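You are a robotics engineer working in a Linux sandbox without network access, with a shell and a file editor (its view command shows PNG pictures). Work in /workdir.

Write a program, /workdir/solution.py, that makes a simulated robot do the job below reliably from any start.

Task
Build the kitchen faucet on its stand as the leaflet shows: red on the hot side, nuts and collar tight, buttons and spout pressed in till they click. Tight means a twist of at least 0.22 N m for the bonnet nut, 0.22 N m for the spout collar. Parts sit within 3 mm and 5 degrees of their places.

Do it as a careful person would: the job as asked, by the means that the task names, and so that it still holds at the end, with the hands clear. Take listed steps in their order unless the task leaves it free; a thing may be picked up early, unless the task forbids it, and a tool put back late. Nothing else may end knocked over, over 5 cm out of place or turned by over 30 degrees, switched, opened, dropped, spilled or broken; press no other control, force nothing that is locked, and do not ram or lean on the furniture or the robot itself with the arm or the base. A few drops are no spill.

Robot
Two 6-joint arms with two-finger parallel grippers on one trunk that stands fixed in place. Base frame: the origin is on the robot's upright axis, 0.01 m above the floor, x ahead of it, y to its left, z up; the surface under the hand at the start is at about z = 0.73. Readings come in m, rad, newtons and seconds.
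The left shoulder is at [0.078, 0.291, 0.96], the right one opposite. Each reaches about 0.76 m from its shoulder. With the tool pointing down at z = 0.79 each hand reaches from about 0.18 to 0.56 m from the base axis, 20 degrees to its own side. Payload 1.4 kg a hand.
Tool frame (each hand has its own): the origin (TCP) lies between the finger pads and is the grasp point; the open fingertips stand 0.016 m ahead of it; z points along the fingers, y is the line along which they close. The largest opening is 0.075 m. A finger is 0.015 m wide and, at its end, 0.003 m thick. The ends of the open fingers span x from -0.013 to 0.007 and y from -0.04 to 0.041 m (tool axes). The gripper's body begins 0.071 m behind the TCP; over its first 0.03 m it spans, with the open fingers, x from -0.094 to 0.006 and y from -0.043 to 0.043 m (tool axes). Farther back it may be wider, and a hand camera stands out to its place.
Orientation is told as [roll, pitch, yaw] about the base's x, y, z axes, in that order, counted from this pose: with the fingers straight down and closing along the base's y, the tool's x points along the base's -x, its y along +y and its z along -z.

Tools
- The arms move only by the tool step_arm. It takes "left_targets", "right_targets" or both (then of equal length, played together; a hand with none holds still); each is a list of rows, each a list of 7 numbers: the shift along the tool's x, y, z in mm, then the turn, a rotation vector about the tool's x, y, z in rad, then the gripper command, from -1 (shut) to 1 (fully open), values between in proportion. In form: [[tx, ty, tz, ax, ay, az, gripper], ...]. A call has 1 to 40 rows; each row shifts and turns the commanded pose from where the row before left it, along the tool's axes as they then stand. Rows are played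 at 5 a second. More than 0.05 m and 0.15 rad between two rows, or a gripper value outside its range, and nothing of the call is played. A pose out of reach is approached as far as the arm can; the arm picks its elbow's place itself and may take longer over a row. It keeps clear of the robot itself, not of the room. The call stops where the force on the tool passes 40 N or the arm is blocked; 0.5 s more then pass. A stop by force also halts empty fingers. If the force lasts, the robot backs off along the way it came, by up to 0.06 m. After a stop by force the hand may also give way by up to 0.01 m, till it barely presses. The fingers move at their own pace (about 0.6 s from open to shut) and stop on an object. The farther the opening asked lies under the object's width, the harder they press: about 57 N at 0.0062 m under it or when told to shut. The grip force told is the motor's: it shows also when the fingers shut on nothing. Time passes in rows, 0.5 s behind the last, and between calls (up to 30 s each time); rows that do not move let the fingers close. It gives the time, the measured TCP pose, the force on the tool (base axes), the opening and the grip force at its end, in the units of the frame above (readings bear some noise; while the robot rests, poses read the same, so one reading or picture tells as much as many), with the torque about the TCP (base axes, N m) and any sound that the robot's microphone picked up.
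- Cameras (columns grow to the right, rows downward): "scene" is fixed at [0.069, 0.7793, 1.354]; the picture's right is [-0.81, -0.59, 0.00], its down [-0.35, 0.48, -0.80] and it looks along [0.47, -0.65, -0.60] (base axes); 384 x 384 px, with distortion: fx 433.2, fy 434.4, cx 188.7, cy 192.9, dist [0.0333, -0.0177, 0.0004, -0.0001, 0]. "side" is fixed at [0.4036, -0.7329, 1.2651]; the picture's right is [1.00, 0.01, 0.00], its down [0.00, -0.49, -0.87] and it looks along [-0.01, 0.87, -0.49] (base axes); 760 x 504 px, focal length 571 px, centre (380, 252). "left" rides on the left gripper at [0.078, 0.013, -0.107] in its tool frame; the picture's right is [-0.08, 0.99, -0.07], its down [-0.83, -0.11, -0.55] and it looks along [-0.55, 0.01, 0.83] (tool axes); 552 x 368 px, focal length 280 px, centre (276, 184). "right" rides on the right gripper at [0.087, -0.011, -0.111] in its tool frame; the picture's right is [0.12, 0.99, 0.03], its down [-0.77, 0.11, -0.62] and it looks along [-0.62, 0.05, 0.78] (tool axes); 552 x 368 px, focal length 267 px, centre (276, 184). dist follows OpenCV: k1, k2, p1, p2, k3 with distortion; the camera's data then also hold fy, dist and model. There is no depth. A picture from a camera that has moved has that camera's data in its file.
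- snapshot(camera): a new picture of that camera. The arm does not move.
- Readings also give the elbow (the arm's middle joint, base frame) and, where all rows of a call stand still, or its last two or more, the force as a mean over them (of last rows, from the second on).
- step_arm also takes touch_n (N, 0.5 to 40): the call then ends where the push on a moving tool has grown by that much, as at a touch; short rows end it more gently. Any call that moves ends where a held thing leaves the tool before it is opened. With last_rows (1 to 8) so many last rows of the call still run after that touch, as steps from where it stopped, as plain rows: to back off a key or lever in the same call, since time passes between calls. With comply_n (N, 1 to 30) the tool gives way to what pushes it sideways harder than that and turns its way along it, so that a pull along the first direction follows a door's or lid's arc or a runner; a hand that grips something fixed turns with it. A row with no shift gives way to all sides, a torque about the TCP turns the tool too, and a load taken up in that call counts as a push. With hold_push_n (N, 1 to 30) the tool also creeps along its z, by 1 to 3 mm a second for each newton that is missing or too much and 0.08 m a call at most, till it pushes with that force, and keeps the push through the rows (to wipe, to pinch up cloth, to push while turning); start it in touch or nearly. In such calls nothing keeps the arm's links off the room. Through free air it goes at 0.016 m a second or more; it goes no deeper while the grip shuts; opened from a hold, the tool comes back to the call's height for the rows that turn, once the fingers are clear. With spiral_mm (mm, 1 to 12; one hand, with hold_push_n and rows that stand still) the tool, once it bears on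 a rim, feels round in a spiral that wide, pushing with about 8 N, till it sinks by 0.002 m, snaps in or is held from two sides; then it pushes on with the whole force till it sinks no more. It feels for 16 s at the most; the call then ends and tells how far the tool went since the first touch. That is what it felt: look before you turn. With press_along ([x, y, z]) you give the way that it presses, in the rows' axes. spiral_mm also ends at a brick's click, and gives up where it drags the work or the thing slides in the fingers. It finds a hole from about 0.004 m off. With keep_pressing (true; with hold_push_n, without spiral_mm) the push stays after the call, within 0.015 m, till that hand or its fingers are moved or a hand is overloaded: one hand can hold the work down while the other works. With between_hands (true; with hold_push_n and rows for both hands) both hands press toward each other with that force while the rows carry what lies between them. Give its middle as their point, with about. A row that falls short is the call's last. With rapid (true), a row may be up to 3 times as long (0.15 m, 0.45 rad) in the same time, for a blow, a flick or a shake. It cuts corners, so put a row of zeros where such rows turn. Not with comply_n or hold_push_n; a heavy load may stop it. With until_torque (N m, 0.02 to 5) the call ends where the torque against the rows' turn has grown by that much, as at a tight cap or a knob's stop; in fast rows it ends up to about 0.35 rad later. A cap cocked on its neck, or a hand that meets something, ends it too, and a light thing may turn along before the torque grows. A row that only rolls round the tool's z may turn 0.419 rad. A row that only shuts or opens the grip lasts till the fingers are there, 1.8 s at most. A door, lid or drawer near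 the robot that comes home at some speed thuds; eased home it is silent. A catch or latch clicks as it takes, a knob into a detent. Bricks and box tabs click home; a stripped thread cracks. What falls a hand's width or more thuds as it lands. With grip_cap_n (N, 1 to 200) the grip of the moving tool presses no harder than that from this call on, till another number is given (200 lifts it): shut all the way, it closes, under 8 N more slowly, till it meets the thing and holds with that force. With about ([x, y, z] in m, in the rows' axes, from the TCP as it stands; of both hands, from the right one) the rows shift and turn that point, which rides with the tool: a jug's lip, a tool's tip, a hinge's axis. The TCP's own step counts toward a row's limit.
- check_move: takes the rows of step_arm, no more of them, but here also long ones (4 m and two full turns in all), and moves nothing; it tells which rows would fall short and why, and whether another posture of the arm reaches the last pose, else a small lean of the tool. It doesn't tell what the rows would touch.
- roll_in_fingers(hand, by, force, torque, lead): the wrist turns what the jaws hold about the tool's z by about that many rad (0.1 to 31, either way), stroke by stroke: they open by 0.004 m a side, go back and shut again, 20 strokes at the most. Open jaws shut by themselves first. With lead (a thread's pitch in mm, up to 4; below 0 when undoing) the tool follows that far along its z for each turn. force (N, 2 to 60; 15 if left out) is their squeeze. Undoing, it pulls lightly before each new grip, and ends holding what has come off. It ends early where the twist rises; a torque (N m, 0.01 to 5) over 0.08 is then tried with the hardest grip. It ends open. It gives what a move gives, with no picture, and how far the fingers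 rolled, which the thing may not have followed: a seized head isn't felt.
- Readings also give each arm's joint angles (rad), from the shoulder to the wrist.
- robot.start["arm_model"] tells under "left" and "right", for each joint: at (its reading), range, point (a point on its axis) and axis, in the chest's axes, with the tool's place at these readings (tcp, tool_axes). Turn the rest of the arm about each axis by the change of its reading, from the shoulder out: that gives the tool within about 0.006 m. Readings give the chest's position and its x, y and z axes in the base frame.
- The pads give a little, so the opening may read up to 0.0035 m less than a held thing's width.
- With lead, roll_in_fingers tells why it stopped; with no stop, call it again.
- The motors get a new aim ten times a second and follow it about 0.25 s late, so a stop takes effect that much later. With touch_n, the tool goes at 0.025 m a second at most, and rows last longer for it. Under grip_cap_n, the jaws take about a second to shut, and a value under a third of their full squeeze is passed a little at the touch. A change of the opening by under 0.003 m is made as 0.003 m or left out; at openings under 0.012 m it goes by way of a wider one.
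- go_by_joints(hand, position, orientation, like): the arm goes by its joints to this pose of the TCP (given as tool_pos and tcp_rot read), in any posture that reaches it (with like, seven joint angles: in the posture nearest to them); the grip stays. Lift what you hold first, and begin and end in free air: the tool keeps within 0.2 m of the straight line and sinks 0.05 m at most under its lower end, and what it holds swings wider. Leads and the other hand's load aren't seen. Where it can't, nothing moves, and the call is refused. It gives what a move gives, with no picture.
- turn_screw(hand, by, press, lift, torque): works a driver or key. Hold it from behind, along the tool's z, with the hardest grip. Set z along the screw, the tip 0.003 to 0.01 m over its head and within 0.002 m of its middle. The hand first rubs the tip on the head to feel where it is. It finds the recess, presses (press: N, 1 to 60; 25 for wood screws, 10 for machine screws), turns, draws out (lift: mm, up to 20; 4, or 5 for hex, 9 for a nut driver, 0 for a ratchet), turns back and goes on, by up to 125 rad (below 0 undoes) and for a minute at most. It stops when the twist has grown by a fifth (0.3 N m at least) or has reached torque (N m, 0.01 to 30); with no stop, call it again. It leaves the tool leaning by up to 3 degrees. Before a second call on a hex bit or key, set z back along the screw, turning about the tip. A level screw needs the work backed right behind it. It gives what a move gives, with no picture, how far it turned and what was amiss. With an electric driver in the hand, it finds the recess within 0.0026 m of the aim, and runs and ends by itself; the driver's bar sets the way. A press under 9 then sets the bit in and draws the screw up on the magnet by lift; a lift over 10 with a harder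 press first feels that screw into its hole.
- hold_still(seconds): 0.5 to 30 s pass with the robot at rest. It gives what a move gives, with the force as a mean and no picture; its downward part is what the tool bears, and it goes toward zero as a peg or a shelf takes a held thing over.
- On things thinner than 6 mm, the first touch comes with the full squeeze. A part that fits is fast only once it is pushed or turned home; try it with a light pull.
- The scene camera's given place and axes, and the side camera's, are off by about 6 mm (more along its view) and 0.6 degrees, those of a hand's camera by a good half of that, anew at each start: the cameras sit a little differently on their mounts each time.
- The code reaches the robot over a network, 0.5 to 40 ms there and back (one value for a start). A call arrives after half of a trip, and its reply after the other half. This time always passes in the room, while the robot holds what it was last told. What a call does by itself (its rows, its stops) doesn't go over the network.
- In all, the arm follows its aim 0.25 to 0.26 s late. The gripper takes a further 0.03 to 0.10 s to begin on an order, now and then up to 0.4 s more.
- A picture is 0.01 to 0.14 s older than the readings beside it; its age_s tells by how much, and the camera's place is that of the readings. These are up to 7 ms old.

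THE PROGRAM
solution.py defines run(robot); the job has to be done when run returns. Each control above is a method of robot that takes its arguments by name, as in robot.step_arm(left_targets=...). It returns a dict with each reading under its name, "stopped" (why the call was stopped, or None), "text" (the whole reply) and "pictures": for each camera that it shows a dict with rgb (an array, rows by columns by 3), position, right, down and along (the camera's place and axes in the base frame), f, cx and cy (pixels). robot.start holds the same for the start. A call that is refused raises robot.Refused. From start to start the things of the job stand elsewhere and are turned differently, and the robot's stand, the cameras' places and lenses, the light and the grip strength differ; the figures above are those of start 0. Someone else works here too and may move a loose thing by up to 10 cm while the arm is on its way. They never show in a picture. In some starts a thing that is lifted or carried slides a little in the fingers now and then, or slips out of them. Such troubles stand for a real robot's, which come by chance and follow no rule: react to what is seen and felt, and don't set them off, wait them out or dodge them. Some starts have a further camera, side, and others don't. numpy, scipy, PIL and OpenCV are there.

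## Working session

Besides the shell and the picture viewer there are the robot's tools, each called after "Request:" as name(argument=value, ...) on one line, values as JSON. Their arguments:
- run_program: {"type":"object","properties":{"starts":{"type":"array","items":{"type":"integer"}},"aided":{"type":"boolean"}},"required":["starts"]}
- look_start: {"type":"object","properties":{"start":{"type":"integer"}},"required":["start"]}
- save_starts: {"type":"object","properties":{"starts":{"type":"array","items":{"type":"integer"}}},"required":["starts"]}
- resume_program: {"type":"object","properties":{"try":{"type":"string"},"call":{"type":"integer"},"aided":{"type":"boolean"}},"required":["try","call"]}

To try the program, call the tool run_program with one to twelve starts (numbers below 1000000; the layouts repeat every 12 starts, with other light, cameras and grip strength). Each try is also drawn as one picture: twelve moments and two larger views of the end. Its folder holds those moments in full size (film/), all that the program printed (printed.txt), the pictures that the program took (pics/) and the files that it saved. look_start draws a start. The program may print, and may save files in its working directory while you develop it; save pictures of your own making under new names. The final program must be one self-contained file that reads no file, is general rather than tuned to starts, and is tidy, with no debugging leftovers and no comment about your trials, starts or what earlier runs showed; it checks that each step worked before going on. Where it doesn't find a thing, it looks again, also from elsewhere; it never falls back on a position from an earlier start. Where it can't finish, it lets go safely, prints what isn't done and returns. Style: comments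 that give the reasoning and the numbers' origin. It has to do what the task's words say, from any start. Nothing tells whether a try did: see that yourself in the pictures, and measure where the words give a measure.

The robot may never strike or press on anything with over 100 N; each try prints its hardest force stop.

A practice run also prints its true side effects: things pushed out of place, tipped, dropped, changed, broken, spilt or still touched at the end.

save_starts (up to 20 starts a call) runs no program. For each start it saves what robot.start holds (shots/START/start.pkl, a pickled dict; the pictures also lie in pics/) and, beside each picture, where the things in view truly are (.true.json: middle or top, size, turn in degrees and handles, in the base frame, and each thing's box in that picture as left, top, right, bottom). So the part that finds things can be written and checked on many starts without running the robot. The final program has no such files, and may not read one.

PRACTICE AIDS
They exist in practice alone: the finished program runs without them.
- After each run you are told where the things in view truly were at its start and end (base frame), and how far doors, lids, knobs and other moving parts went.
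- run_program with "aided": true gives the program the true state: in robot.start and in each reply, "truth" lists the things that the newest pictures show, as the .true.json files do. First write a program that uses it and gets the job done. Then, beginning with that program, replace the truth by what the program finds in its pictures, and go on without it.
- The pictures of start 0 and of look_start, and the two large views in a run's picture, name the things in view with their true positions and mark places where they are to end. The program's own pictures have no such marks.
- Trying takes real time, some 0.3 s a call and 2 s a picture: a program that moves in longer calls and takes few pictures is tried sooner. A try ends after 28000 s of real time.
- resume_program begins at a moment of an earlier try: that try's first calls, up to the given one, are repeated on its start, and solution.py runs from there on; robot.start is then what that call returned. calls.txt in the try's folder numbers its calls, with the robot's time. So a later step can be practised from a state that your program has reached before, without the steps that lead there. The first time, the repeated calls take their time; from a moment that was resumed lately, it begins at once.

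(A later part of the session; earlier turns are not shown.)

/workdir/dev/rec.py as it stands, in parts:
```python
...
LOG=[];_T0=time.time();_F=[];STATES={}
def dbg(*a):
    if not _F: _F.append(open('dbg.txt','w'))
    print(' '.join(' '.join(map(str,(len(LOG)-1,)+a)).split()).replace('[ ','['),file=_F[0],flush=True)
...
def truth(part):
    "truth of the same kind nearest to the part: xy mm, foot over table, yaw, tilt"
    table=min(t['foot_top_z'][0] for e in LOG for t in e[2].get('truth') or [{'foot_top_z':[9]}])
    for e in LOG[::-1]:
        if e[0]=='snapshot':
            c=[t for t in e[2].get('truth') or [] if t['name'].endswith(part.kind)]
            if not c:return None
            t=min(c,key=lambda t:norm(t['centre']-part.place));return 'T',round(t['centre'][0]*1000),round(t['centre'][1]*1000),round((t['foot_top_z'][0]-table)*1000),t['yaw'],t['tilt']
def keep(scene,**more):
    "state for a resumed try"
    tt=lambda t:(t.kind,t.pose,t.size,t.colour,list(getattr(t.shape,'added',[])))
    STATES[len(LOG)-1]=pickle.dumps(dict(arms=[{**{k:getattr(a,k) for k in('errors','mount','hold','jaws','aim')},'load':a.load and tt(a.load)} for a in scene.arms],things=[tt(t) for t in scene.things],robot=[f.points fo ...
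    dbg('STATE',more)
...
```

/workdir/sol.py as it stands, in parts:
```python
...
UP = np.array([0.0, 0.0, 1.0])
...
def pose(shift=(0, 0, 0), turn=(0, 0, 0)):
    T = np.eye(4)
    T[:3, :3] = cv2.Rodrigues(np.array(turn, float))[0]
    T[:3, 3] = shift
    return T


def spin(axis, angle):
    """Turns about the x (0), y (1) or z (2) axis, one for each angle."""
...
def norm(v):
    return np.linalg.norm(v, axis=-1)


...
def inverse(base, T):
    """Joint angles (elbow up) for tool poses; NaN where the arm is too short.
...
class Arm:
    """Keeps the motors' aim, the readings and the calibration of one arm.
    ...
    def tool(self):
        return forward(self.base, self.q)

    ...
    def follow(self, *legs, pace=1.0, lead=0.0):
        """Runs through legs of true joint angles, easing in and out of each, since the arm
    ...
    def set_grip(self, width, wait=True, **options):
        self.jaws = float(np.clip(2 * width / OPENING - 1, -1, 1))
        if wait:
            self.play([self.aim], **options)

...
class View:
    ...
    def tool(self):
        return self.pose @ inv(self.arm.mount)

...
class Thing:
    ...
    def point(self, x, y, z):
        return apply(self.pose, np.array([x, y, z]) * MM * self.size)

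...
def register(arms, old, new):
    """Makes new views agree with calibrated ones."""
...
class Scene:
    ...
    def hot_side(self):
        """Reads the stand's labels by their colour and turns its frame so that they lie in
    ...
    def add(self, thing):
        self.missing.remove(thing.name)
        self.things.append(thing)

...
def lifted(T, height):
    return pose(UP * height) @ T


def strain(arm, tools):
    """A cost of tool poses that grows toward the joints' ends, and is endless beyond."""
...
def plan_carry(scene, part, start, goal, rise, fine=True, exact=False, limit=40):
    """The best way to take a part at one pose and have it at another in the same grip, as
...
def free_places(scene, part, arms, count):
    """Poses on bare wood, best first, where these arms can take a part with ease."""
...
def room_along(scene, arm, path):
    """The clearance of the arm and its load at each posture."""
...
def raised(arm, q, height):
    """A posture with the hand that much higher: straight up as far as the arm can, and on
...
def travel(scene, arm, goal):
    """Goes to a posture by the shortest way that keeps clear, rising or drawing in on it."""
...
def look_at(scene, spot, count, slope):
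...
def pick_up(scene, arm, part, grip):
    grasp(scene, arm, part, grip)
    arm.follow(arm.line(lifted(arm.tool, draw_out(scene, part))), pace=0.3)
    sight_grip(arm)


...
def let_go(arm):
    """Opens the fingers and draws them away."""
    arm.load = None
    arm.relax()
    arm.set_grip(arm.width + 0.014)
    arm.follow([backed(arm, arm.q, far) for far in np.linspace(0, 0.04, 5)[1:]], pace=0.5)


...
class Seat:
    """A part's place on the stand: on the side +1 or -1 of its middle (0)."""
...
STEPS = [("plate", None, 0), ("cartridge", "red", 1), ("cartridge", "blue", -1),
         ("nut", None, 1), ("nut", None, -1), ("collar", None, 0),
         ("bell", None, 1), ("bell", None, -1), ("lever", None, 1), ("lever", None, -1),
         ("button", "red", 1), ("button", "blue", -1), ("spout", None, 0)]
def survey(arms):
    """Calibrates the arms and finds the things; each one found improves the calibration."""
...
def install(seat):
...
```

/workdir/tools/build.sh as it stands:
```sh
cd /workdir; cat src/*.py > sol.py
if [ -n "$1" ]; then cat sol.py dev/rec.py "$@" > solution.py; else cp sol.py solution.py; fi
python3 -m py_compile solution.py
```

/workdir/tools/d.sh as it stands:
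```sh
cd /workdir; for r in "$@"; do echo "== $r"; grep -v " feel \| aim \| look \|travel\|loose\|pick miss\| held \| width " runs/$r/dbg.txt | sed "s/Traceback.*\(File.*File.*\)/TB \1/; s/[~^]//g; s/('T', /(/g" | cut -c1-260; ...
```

```bash
cd /workdir && cat > dev/m9.py <<'E'
MOST_FAILURES=2
def spill(S,part,tip):
    "development: drops a part tipped over"
    global grips_for
    place=free_places(S,part,[min(S.arms,key=lambda a:norm(a.foot-part.place))],1)[0]
    g0=grips_for
    if tip>100: grips_for=lambda p,f:[g for g in g0(p,f) if g.tilt>.65]
    cost,arm,grip=plan_carry(S,part,part.pose,None,0,False);grips_for=g0
    if not arm or cost>15: return
    pick_up(S,arm,part,grip)
    for h in np.arange(.04,.2,.02):
        T=np.concatenate([lifted(place,h)@spin(2,np.arange(24)*np.pi/12)@pose(turn=grip.tool[:3,1]*np.radians(tip)*s)@grip.tool for s in(1,-1)])
        T[:,:3,3]=place[:3,3]+UP*h
        c=strain(arm,T);ok=[k for k in np.argsort(c) if c[k]<6 and room_along(S,arm,inverse(arm.base,T[k:k+1]))[0]>.015]
        if ok: travel(S,arm,inverse(arm.base,T[ok[0]]));break
    arm.load=None;arm.set_grip(.075);arm.grip=None
    arm.follow([raised(arm,arm.q,.03),raised(arm,arm.q,.06)])
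    dbg('SPILT',part,tip,h,place[:2,3]*1000)
    part.pose=place
    return place
def main(robot):
    S=survey([Arm(robot,'left'),Arm(robot,'right')]);hot=S.hot_side()
    if robot.start['left_tool_pos'][0] in(.3054,.2842):
        for n in(0,1,3,5,12):
            kind,colour,y=STEPS[n];keep(S,n=n,hot=hot);install(Seat(S,kind,colour,y*hot))
        look_at(S,S.stand.point(0,0,80),2,65)
    else:
        D=[];seen=set()
        for part in [t for k in('bell','nut','button','lever','collar','cartridge','spout') for t in S.things if t.kind==k]:
            try:
                flip=part.kind not in seen and part.kind not in('cartridge','spout');seen.add(part.kind)
                if part.kind=='collar':flip=robot.start['left_tool_pos'][0]<.3
                place=spill(S,part,135 if flip else 85)
                if place is None:continue
                S.things.append(part);V=look_at(S,place[:3,3]+UP*.02,3,28);S.things.remove(part)
                with suppress(Trouble):register(S.arms,S.views,V)
                tr=[t for v in V for t in LOG[v.call][2]['truth'] if t['name'].endswith(part.kind) and not any(u.kind==part.kind and norm((u.place-t['centre'])[:2])<.03 for u in S.things)]
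                tr=min(tr,key=lambda t:norm(place[:3,3]-t['centre'])) if tr else None
                dbg('LIES',tr);D.append((copy(part),[copy(t) for t in S.things],V,tr))
                if tr:part.pose=pose([*tr['centre'][:2],S.table]);S.things.append(part)
            except Trouble as e:
                dbg('TROUBLE',e)
                for a in S.arms:
                    if a.load:let_go(a)
        for a in S.arms:a.robot=None
        for d in D:
            for v in d[2]:[vars(v).pop(k,0) for k in('marks','tones','gradients','free')]
        flat=lambda t:(t.kind,t.pose,t.size,t.colour,[])
        pickle.dump([(flat(p),[flat(t) for t in T],[(v.call,v.pose) for v in V],tr) for p,T,V,tr in D],open('drops.pkl','wb'));keep(S)
    print('DONE')
E
tools/build.sh dev/m9.py
```

```text
(no output)
```

Request:
run_program(starts=[7,3,4,5,9], aided=true)

```text
start 7: the program ran to its end; ended at 852 s after 438 calls; force stops 0; side effects: none; picture: runs/030_start7/film.png
truly, at the start (base frame, m): deck plate middle [0.642, 0.163, 0.748], turned -106.0 degrees; hot cartridge middle [0.305, 0.312, 0.761], turned 32.0 degrees; trim bell middle [0.403, -0.267, 0.747], turned -63.0 degrees; faucet lever middle [0.484, -0.065, 0.738], turned -160.0 degrees; cold cartridge middle [0.417, 0.324, 0.761], turned -42.0 degrees; trim bell middle [0.713, -0.057, 0.747], turned -67.0 degrees; faucet lever middle [0.427, 0.136, 0.738], turned -99.0 degrees; bonnet nut middle [0.507, 0.425, 0.739], turned 148.0 degrees; hot button middle [0.537, 0.506, 0.736], turned 69.0 degrees; bonnet nut middle [0.408, 0.391, 0.739], turned -39.0 degrees; cold button middle [0.677, 0.365, 0.736], turned 146.0 degrees; spout collar middle [0.362, 0.2, 0.743], turned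 5.0 degrees; gooseneck spout middle [0.603, -0.183, 0.821], turned 176.0 degrees
truly, at the end (base frame, m): deck plate middle [0.514, 0.189, 0.778], turned -94.0 degrees; hot cartridge middle [0.522, 0.29, 0.809], turned 86.0 degrees; trim bell middle [0.403, -0.267, 0.747], turned -63.0 degrees; faucet lever middle [0.484, -0.065, 0.738], turned -160.0 degrees; cold cartridge middle [0.417, 0.324, 0.761], turned -42.0 degrees; trim bell middle [0.713, -0.057, 0.747], turned -67.0 degrees; faucet lever middle [0.427, 0.136, 0.738], turned -99.0 degrees; bonnet nut middle [0.522, 0.29, 0.798], turned -51.0 degrees; hot button middle [0.537, 0.506, 0.736], turned 69.0 degrees; bonnet nut middle [0.408, 0.391, 0.739], turned -39.0 degrees; cold button middle [0.677, 0.365, 0.736], turned 146.0 degrees; spout collar middle [0.515, 0.189, 0.797], turned 158.0 degrees; gooseneck spout middle [0.462, 0.193, 0.873], turned -94.0 degrees; leaflet middle [0.837, 0.261, 0.87], turned -96.0 degrees
DONE

start 3: the program ran to its end; ended at 1195 s after 552 calls; force stops 0; side effects: none; picture: runs/030_start3/film.png
truly, at the start (base frame, m): deck plate middle [0.531, 0.289, 0.752], turned -90.0 degrees; hot cartridge middle [0.607, 0.372, 0.765], turned 170.0 degrees; trim bell middle [0.672, 0.034, 0.751], turned 127.0 degrees; faucet lever middle [0.314, 0.079, 0.742], turned -91.0 degrees; cold cartridge middle [0.431, 0.639, 0.765], turned 96.0 degrees; trim bell middle [0.441, -0.047, 0.751], turned 40.0 degrees; faucet lever middle [0.415, 0.039, 0.742], turned 138.0 degrees; bonnet nut middle [0.343, 0.565, 0.743], turned 118.0 degrees; hot button middle [0.369, 0.495, 0.74], turned -111.0 degrees; bonnet nut middle [0.286, 0.497,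 0.743], turned 91.0 degrees; cold button middle [0.461, 0.381, 0.74], turned 54.0 degrees; spout collar middle [0.513, 0.659, 0.747], turned -130.0 degrees; gooseneck spout middle [0.581, -0.045, 0.826], turned -170.0 degrees
truly, at the end (base frame, m): deck plate middle [0.403, 0.293, 0.782], turned -80.0 degrees; hot cartridge middle [0.386, 0.394, 0.813], turned 100.0 degrees; trim bell middle [0.672, 0.034, 0.751], turned 127.0 degrees; faucet lever middle [0.314, 0.079, 0.742], turned -91.0 degrees; cold cartridge middle [0.431, 0.639, 0.765], turned 96.0 degrees; trim bell middle [0.441, -0.047, 0.751], turned 40.0 degrees; faucet lever middle [0.415, 0.039, 0.742], turned 138.0 degrees; bonnet nut middle [0.387, 0.394, 0.802], turned 82.0 degrees; hot button middle [0.369, 0.495, 0.74], turned -111.0 degrees; bonnet nut middle [0.286, 0.497, 0.743], turned 91.0 degrees; cold button middle [0.461, 0.381, 0.74], turned 54.0 degrees; spout collar middle [0.404, 0.294, 0.801], turned 173.0 degrees; gooseneck spout middle [0.46, 0.29, 0.877], turned 86.0 degrees
.name[0]} is not to be found")
<run_path>.Trouble: the spout is not to be found

start 4: the program ran to its end; ended at 681 s after 295 calls; force stops 1, the hardest at 42 N; side effects: fct cartridge hot on the floor; fct button cold on the floor; picture: runs/030_start4/film.png
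truly, at the start (base frame, m): deck plate middle [0.623, 0.098, 0.75], turned -107.0 degrees; hot cartridge middle [0.253, 0.221, 0.762], turned 6.0 degrees; trim bell middle [0.364, 0.141, 0.748], turned -31.0 degrees; faucet lever middle [0.294, 0.017, 0.74], turned 177.0 degrees; cold cartridge middle [0.562, 0.261, 0.762], turned 89.0 degrees; trim bell middle [0.444, 0.501, 0.748], turned -165.0 degrees; faucet lever middle [0.498, -0.174, 0.74], turned -60.0 degrees; bonnet nut middle [0.621, 0.46, 0.741], turned -140.0 degrees; hot button middle [0.37, 0.202, 0.738], turned -95.0 degrees; bonnet nut middle [0.447, 0.35, 0.741], turned -83.0 degrees; cold button middle [0.48, 0.312, 0.738], turned -136.0 degrees; spout collar middle [0.431, -0.313, 0.745], turned -71.0 degrees; gooseneck spout middle [0.56, -0.291, 0.822], turned 173.0 degrees
truly, at the end (base frame, m): deck plate middle [0.623, 0.098, 0.75], turned -107.0 degrees; hot cartridge middle [0.251, 0.545, 0.002], turned 28.0 degrees; trim bell middle [0.361, 0.138, 0.748], turned -32.0 degrees; faucet lever middle [0.297, 0.098, 0.74], turned 160.0 degrees; cold cartridge middle [0.329, -0.058, 0.742], turned 95.0 degrees; trim bell middle [0.41, 0.477, 0.748], turned -145.0 degrees; faucet lever middle [0.495, -0.169, 0.74], turned -61.0 degrees; bonnet nut middle [0.345, 0.535, 0.741], turned -67.0 degrees; hot button middle [0.37, 0.202, 0.738], turned -95.0 degrees; bonnet nut middle [0.444, 0.35, 0.741], turned -83.0 degrees; cold button middle [0.437, 0.388, 0.003], turned -43.0 degrees; spout collar middle [0.427, -0.309, 0.745], turned -70.0 degrees; gooseneck spout middle [0.56, -0.291, 0.822], turned 173.0 degrees
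~~~~~~~~~~~~~~~~~~~~~~~~~~~~~~~~~~~~~~~~^^^
IndexError: list index out of range

start 5: the program ran to its end; ended at 693 s after 289 calls; force stops 0; side effects: none; picture: runs/030_start5/film.png
truly, at the start (base frame, m): deck plate middle [0.585, 0.202, 0.748], turned -88.0 degrees; hot cartridge middle [0.334, 0.574, 0.76], turned -163.0 degrees; trim bell middle [0.348, 0.175, 0.746], turned 37.0 degrees; faucet lever middle [0.428, -0.22, 0.738], turned -53.0 degrees; cold cartridge middle [0.398, 0.418, 0.76], turned 41.0 degrees; trim bell middle [0.206, 0.402, 0.746], turned 113.0 degrees; faucet lever middle [0.62, 0.006, 0.738], turned -154.0 degrees; bonnet nut middle [0.267, 0.275, 0.739], turned 157.0 degrees; hot button middle [0.301, 0.469, 0.736], turned 69.0 degrees; bonnet nut middle [0.569, 0.621, 0.739], turned -117.0 degrees; cold button middle [0.574, 0.392, 0.736], turned 157.0 degrees; spout collar middle [0.374, -0.045, 0.743], turned 125.0 degrees; gooseneck spout middle [0.614, -0.142, 0.819], turned -172.0 degrees
truly, at the end (base frame, m): deck plate middle [0.585, 0.202, 0.748], turned -88.0 degrees; hot cartridge middle [0.197, 0.727, 0.74], turned 151.0 degrees; trim bell middle [0.347, 0.174, 0.746], turned 36.0 degrees; faucet lever middle [0.554, -0.303, 0.744], turned 15.0 degrees; cold cartridge middle [0.375, 0.497, 0.74], turned -170.0 degrees; trim bell middle [0.206, 0.402, 0.746], turned 113.0 degrees; faucet lever middle [0.412, -0.055, 0.738], turned -146.0 degrees; bonnet nut middle [0.267, 0.275, 0.739], turned 157.0 degrees; hot button middle [0.302, 0.468, 0.736], turned 68.0 degrees; bonnet nut middle [0.566, 0.616, 0.739], turned -118.0 degrees; cold button middle [0.293, 0.074, 0.736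], turned 1.0 degrees; spout collar middle [0.364, -0.036, 0.743], turned 126.0 degrees; gooseneck spout middle [0.614, -0.142, 0.819], turned -172.0 degrees; empty faucet carton middle [0.707, 0.728, 0.767], turned -31.0 degrees; leaflet middle [0.741, 0.305, 0.856], turned -81.0 degrees
~~~~~~~~~~~~~~~~~~~~~~~~~~~~~~~~~~~~~~~~^^^
IndexError: list index out of range

start 9: the program ran to its end; ended at 671 s after 295 calls; force stops 1, the hardest at 40 N; side effects: none; picture: runs/030_start9/film.png
truly, at the start (base frame, m): deck plate middle [0.568, 0.212, 0.755], turned -68.0 degrees; hot cartridge middle [0.351, 0.159, 0.766], turned -27.0 degrees; trim bell middle [0.668, -0.101, 0.753], turned -179.0 degrees; faucet lever middle [0.355, -0.13, 0.745], turned 175.0 degrees; cold cartridge middle [0.512, 0.357, 0.766], turned 135.0 degrees; trim bell middle [0.505, -0.02, 0.753], turned 15.0 degrees; faucet lever middle [0.293, 0.062, 0.745], turned 148.0 degrees; bonnet nut middle [0.657, 0.495, 0.746], turned 137.0 degrees; hot button middle [0.359, 0.283, 0.743], turned -88.0 degrees; bonnet nut middle [0.287, 0.276, 0.746], turned -135.0 degrees; cold button middle [0.439, 0.441, 0.743], turned -74.0 degrees; spout collar middle [0.384, 0.38, 0.75], turned -108.0 degrees; gooseneck spout middle [0.621, -0.147, 0.824], turned -171.0 degrees
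truly, at the end (base frame, m): deck plate middle [0.568, 0.212, 0.755], turned -68.0 degrees; hot cartridge middle [0.274, -0.103, 0.747], turned -14.0 degrees; trim bell middle [0.668, -0.101, 0.753], turned -179.0 degrees; faucet lever middle [0.361, -0.197, 0.745], turned 41.0 degrees; cold cartridge middle [0.4, 0.732, 0.747], turned 90.0 degrees; trim bell middle [0.486, -0.032, 0.753], turned 15.0 degrees; faucet lever middle [0.289, 0.069, 0.745], turned 149.0 degrees; bonnet nut middle [0.651, 0.494, 0.746], turned 136.0 degrees; hot button middle [0.362, 0.284, 0.743], turned -87.0 degrees; bonnet nut middle [0.287, 0.276, 0.746], turned -135.0 degrees; cold button middle [0.437, 0.44, 0.743], turned -72.0 degrees; spout collar middle [0.326, 0.5, 0.75], turned 136.0 degrees; gooseneck spout middle [0.621, -0.147, 0.824], turned -171.0 degrees; empty faucet carton middle [0.737, 0.686, 0.771], turned -66.0 degrees
~~~~~~~~~~~~~~~~~~~~~~~~~~~~~~~~~~~~~~~~^^^
IndexError: list index out of range
```

```bash
cd /workdir; tools/d.sh 030_start7 | grep -v "hue\|found\|fitted\|stand\|labels" | sed 's/(left hand).*//' | cut -c1-130;  tools/d.sh 030_start3 | grep  "SIDE\|TROUB\|TWIST\|>>" | sed 's/(left hand).*//' | cut -c1-90; tools/d.sh 030_start3 | sed -n "/'n': 12/,\$p" | grep -v SEARCH| cut -c1-120
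```

```text
== 030_start7
65 STATE {'n': 0, 'hot': 1}
65 PART plate inf None
65 RELAY [510. 239.2] left 35 3.5 8.6
85 PART plate 8.6 ('left', -5)
104 DIP 30.0 -4.5 1.0 (514, 189, 65, -94.0, 0)
111 PRESS 8 0.5 (514, 189, 42, -94.0, 1)
117 SIDE 0.83 [-1.7 1.4 0.9 -28.6 3.2 3139. ] (514, 189, 42, -94.0, 0)
117 STATE {'n': 1, 'hot': 1}
117 PART red cartridge 2.3 ('left', 10)
145 DIP 24.0 -1.3 1.0 (519, 290, 71, 86.0, 2)
148 PRESS 24 22.7 (519, 290, 71, 86.0, 2)
152 FELT 24.0 -4.2 0.2 (522, 290, 68, 88.0, 1)
154 SWING 0.4 (522, 291, 64, 86.0, 1)
157 PRESS 28 -0.8 (522, 291, 48, 86.0, 1)
163 SIDE 0.61 [0.2 0.3 1.1 -2.5 24.5 23.3] (522, 291, 48, 86.0, 1)
163 STATE {'n': 3, 'hot': 1}
163 PART nut 1.3 ('left', 10)
191 DIP 29.0 -9.9 1.0 (521, 290, 77, 129.0, 3)
193 DIP 14.5 2.5 1.0 (520, 290, 73, 129.0, 2)
197 FELT 14.5 -3.0 2.2 (523, 290, 69, 129.0, 2)
199 DIP 14.5 -8.8 2.2 (522, 290, 64, 129.0, 2)
202 PRESS 8 3.2 (522, 290, 63, 129.0, 0)
212 TWIST 0 0.07 [-1.4 16.2 7.6 -9.5 6.7 -14.4] 0.0371
220 TWIST 0 0.04 [4.1 13.8 7.2 -9. 9.8 -12.7] 0.0381
228 TWIST 0 0.07 [3.2 13.8 6.2 -10. 10.9 -19.7] 0.0378
237 TWIST 0 0.06 [3.2 15.9 6.2 -9. 8.8 -10.6] 0.0374
245 TWIST 0 0.09 [2.2 13.9 7.2 -9. 7.7 -14.4] 0.0371
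246 >> step_arm ['stopped in row 7 
255 TWIST 0 0.5 [0.9 14.3 5.5 -17.4 10.1 -59.3] 0.0371
261 SIDE 0.69 [0.1 -0.6 1. 19.4 -17.1 24. ] (522, 290, 59, -51.0, 0)
261 STATE {'n': 5, 'hot': 1}
261 PART collar 0.5 ('left', 10)
283 DIP 18.0 -3.5 1.0 (514, 189, 67, 1.0, 1)
288 PRESS 8 5.0 (515, 189, 58, 2.0, 0)
298 TWIST 0 0.06 [2.3 15.8 -1.6 -9.5 9.3 -14.2] 0.0422
308 TWIST 0 0.12 [2.1 14.4 -3.9 -12. 9.8 -15.4] 0.0429
318 TWIST 0 0.06 [2.1 15.4 -3.9 -11. 9.8 -17.4] 0.0429
327 TWIST 0 0.06 [4.1 16.3 -1.9 -13. 11.9 -16.4] 0.0426
339 TWIST 0 0.09 [4.1 15.3 -2. -10. 9.8 -18.4] 0.0419
340 >> step_arm ['stopped in row 9 
349 TWIST 0 0.87 [0.8 14.6 -1.8 -23.4 15. -94.2] 0.0429
355 SIDE 0.61 [-0.2 -0.8 1.2 8.8 -5.1 -273.6] (515, 189, 54, 158.0, 0)
355 STATE {'n': 12, 'hot': 1}
355 PART spout 4.1 ('right', 60)
408 PART spout 2.3 ('left', 15)
423 SLID 0.47 0.58 [2.8 -9.8 4.8 -72.3 -19.9 5.6]
425 SWING 0.8 (462, 190, 56, -94.0, 2)
426 >> step_arm ['heard: snap']
428 SLID 0.46 0.54 [5.5 -0.9 0.8 -8.4 -28.5 10. ]
428 PRESS 28 0.3 (462, 192, 54, -94.0, 1)
438 real s 702
105 SIDE 0.82 [-1.2 -0. 0.7 22.4 2.5 -3139.1] (403, 293, 42, -80.0, 0)
137 SIDE 0.54 [0.5 -0.1 3.4 -15.1 29.8 3136. ] (387, 395, 50, 98.0, 2)
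165 SIDE 0.59 [0.5 -0.1 1.2 -5.1 -7.8 8.9] (387, 394, 48, 100.0, 0)
206 TWIST 0 0.06 [2. 8.6 6.8 -12. 10.2 -13.1] 0.0381
215 TWIST 0 0.12 [3.4 10.8 6.8 -14.2 10.6 -23. ] 0.0375
225 TWIST 0 0.12 [5.3 8.8 5.8 -11.2 9.4 -15. ] 0.0375
234 TWIST 0 0.09 [5.3 10.8 6.7 -13.2 9.4 -20. ] 0.0378
244 TWIST 0 0.08 [5.2 8.8 6.7 -11.2 9.4 -15. ] 0.0381
256 TWIST 0 0.25 [5.1 10.8 6.7 -14.2 11.2 -35.9] 0.0375
257 TWIST 1 0.57 [5.3 10.5 5.9 -20. 13.4 -70.3] 0.0375
263 SIDE 0.66 [0.1 -0.3 1. 27.5 -12.3 -21.1] (387, 394, 59, 82.0, 0)
310 TWIST 0 0.09 [-5. -4.5 18.5 -2.8 15.1 -10.7] 0.0428
319 TWIST 0 0.06 [-5.1 -6.3 18.7 -4.9 12.2 -14.6] 0.0422
329 TWIST 0 0.05 [-5.2 -5.3 18.6 -4.8 12.5 -12.5] 0.0431
339 TWIST 0 0.05 [-3.2 -4.2 18.6 -5.9 13.5 -20.6] 0.0425
351 TWIST 0 0.07 [-0.2 -6.2 12.6 -5.7 9.6 -17.3] 0.0428
360 TWIST 0 0.08 [-3.2 -4.2 10.5 -4.9 13.4 -19.5] 0.0431
361 >> step_arm ['stopped in row 15 
368 TWIST 0 0.18 [-4. -7.6 15.4 -11.6 15. -31. ] 0.0425
369 TWIST 1 0.5 [-2.3 -11.4 20.7 -21.2 11.5 -59.6] 0.0418
375 SIDE 0.62 [-0.9 -0.2 1.7 1.4 -10.1 -265.4] (404, 294, 54, 173.0, 0)
465 TROUBLE the spout is not where it was
549 TROUBLE the spout is not to be found
375 STATE {'n': 12, 'hot': 1}
375 PART spout 6.0 ('right', 65)
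406 SLID 0.27 0.47 [-0.2 -6.9 7.1 -24.3 7.2 -22.1]
429 DIP 24 0.8 1.0 (354, 315, 78, -114.0, 0)
432 PRESS 6 23.6 (354, 315, 77, -114.0, 0)
436 FELT 24 -2.6 1.0 (354, 316, 74, -115.0, 0)
438 DIP 24 -3.4 1.0 (354, 316, 74, -115.0, 0)
449 PART spout 1.4 ('left', 0)
465 TROUBLE the spout is not where it was
549 TROUBLE the spout is not to be found
552 TB File "solution.py", line 2351, in take part = seat.part = locate(seat)  File "solution.py", line 2282, in locate 
552 real s 962
```

```bash
cd /workdir && for r in 4 5 9; do grep "LIES\|SPILT\|TROUB" runs/030_start$r/dbg.txt | sed "s/'size.*'yaw//; s/{'name.*'centre'://; s/0000000[0-9]*//; s/'foot_top_z'://" | cut -c1-110; done
```

```text
82 SPILT bell 135 0.18 [268. -88.]
89 LIES  [0.361, 0.138, 0.748], ': -32.0, 'tilt': 0,  [0.732, 0.765]}
101 TROUBLE stopped in row 6 (left hand): the held thing left the tool; the commanded pose is now the measured
120 SPILT nut 135 0.18 [316. 488.]
127 LIES  [0.444, 0.35, 0.741], ': -83.0, 'tilt': 0,  [0.732, 0.75]}
142 SPILT nut 85 0.07999999999999999 [332. 552.]
149 LIES  [0.345, 0.535, 0.741], ': -67.0, 'tilt': 180,  [0.732, 0.75]}
169 TROUBLE stopped in row 3 (left hand): the force on the tool passed its limit at 42 N (the readings are fro
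187 SPILT blue button 85 0.09999999999999999 [156. 616.]
195 LIES  [0.437, 0.388, 0.003], ': -43.0, 'tilt': 90,  [-0.01, 0.015]}
213 SPILT lever 135 0.18 [380. -184.]
220 LIES  [0.495, -0.169, 0.74], ': -61.0, 'tilt': 0,  [0.732, 0.748]}
223 TROUBLE the lever is not where it was
241 SPILT collar 135 0.18 [444. -408.]
248 LIES  [0.427, -0.309, 0.745], ': -70.0, 'tilt': 0,  [0.732, 0.758]}
264 SPILT blue cartridge 85 0.12 [300. 24.]
272 LIES  [0.329, -0.058, 0.742], ': 95.0, 'tilt': 90,  [0.727, 0.757]}
287 SPILT red cartridge 85 0.12 [156. 600.]
295 LIES  [0.251, 0.545, 0.002], ': 28.0, 'tilt': 90,  [-0.013, 0.017]}
80 SPILT bell 135 0.18 [300. 56.]
87 LIES  [0.347, 0.174, 0.746], ': 36.0, 'tilt': 0,  [0.73, 0.762]}
90 TROUBLE stopped in row 28 (left hand): the arm was blocked (arm near the robot's body); the commanded pose 
110 SPILT nut 135 0.18 [156. 680.]
118 LIES  [0.566, 0.616, 0.739], ': -118.0, 'tilt': 0,  [0.73, 0.748]}
124 TROUBLE the left arm fell short
139 SPILT red button 135 0.18 [156. 680.]
146 LIES  [0.302, 0.468, 0.736], ': 68.0, 'tilt': 0,  [0.73, 0.741]}
165 SPILT blue button 85 0.12 [300. 56.]
172 LIES  [0.293, 0.074, 0.736], ': 1.0, 'tilt': 180,  [0.73, 0.741]}
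190 SPILT lever 135 0.13999999999999999 [492. -56.]
199 LIES  [0.412, -0.055, 0.738], ': -146.0, 'tilt': 180,  [0.73, 0.746]}
214 SPILT lever 85 0.09999999999999999 [524. -296.]
221 LIES  [0.554, -0.303, 0.744], ': 15.0, 'tilt': 90,  [0.719, 0.77]}
237 SPILT collar 135 0.18 [444. -200.]
244 LIES  [0.364, -0.036, 0.743], ': 126.0, 'tilt': 0,  [0.73, 0.756]}
259 SPILT red cartridge 85 0.09999999999999999 [156. 680.]
266 LIES  [0.197, 0.727, 0.74], ': 151.0, 'tilt': 90,  [0.73, 0.75]}
280 SPILT blue cartridge 85 0.09999999999999999 [380. 536.]
288 LIES  [0.375, 0.497, 0.74], ': -170.0, 'tilt': 90,  [0.727, 0.753]}
79 SPILT bell 135 0.18 [460. -184.]
86 LIES  [0.486, -0.032, 0.753], ': 15.0, 'tilt': 0,  [0.737, 0.769]}
102 SPILT nut 135 0.18 [396. 520.]
109 LIES  [0.651, 0.494, 0.746], ': 136.0, 'tilt': 0,  [0.737, 0.754]}
117 TROUBLE the left arm fell short
129 SPILT blue button 135 0.18 [412. 472.]
136 LIES  [0.437, 0.44, 0.743], ': -72.0, 'tilt': 0,  [0.737, 0.748]}
167 TROUBLE stopped in row 1 (left hand): the force on the tool passed its limit at 40 N (the readings are fro
203 SPILT lever 135 0.18 [364. 552.]
210 LIES  [0.289, 0.069, 0.745], ': 149.0, 'tilt': 0,  [0.738, 0.753]}
224 SPILT lever 85 0.09999999999999999 [428. -200.]
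231 LIES  [0.361, -0.197, 0.745], ': 41.0, 'tilt': 0,  [0.738, 0.753]}
245 SPILT collar 85 0.09999999999999999 [348. 472.]
252 LIES  [0.326, 0.5, 0.75], ': 136.0, 'tilt': 180,  [0.737, 0.762]}
265 SPILT red cartridge 85 0.12 [284. -24.]
272 LIES  [0.274, -0.103, 0.747], ': -14.0, 'tilt': 90,  [0.736, 0.758]}
288 SPILT blue cartridge 85 0.09999999999999999 [364. 584.]
295 LIES  [0.4, 0.732, 0.747], ': 90.0, 'tilt': 90,  [0.736, 0.758]}
```

```bash
cd /workdir; ls; wc -l src/*; ls runs 2>/dev/null | tail -20
```

```text
__pycache__
dev
lib0.py
pics
py
runs
shots
sol.py
solution.py
src
start0
tools
v
    24 src/00_head.py
   125 src/10_kin.py
   208 src/20_arm.py
   149 src/30_shapes.py
    66 src/35_parts.py
    95 src/40_view.py
   201 src/50_fit.py
   116 src/55_calib.py
   362 src/60_find.py
   196 src/70_plan.py
   167 src/75_move.py
   198 src/80_hand.py
   331 src/85_fitting.py
   175 src/90_job.py
  2413 total
027_start7
027_start8
027_start9
028_start13
028_start14
028_start16
028_start17
028_start19
028_start20
028_start22
028_start23
029_start0
029_start1
029_start10
029_start7
030_start3
030_start4
030_start5
030_start7
030_start9
```

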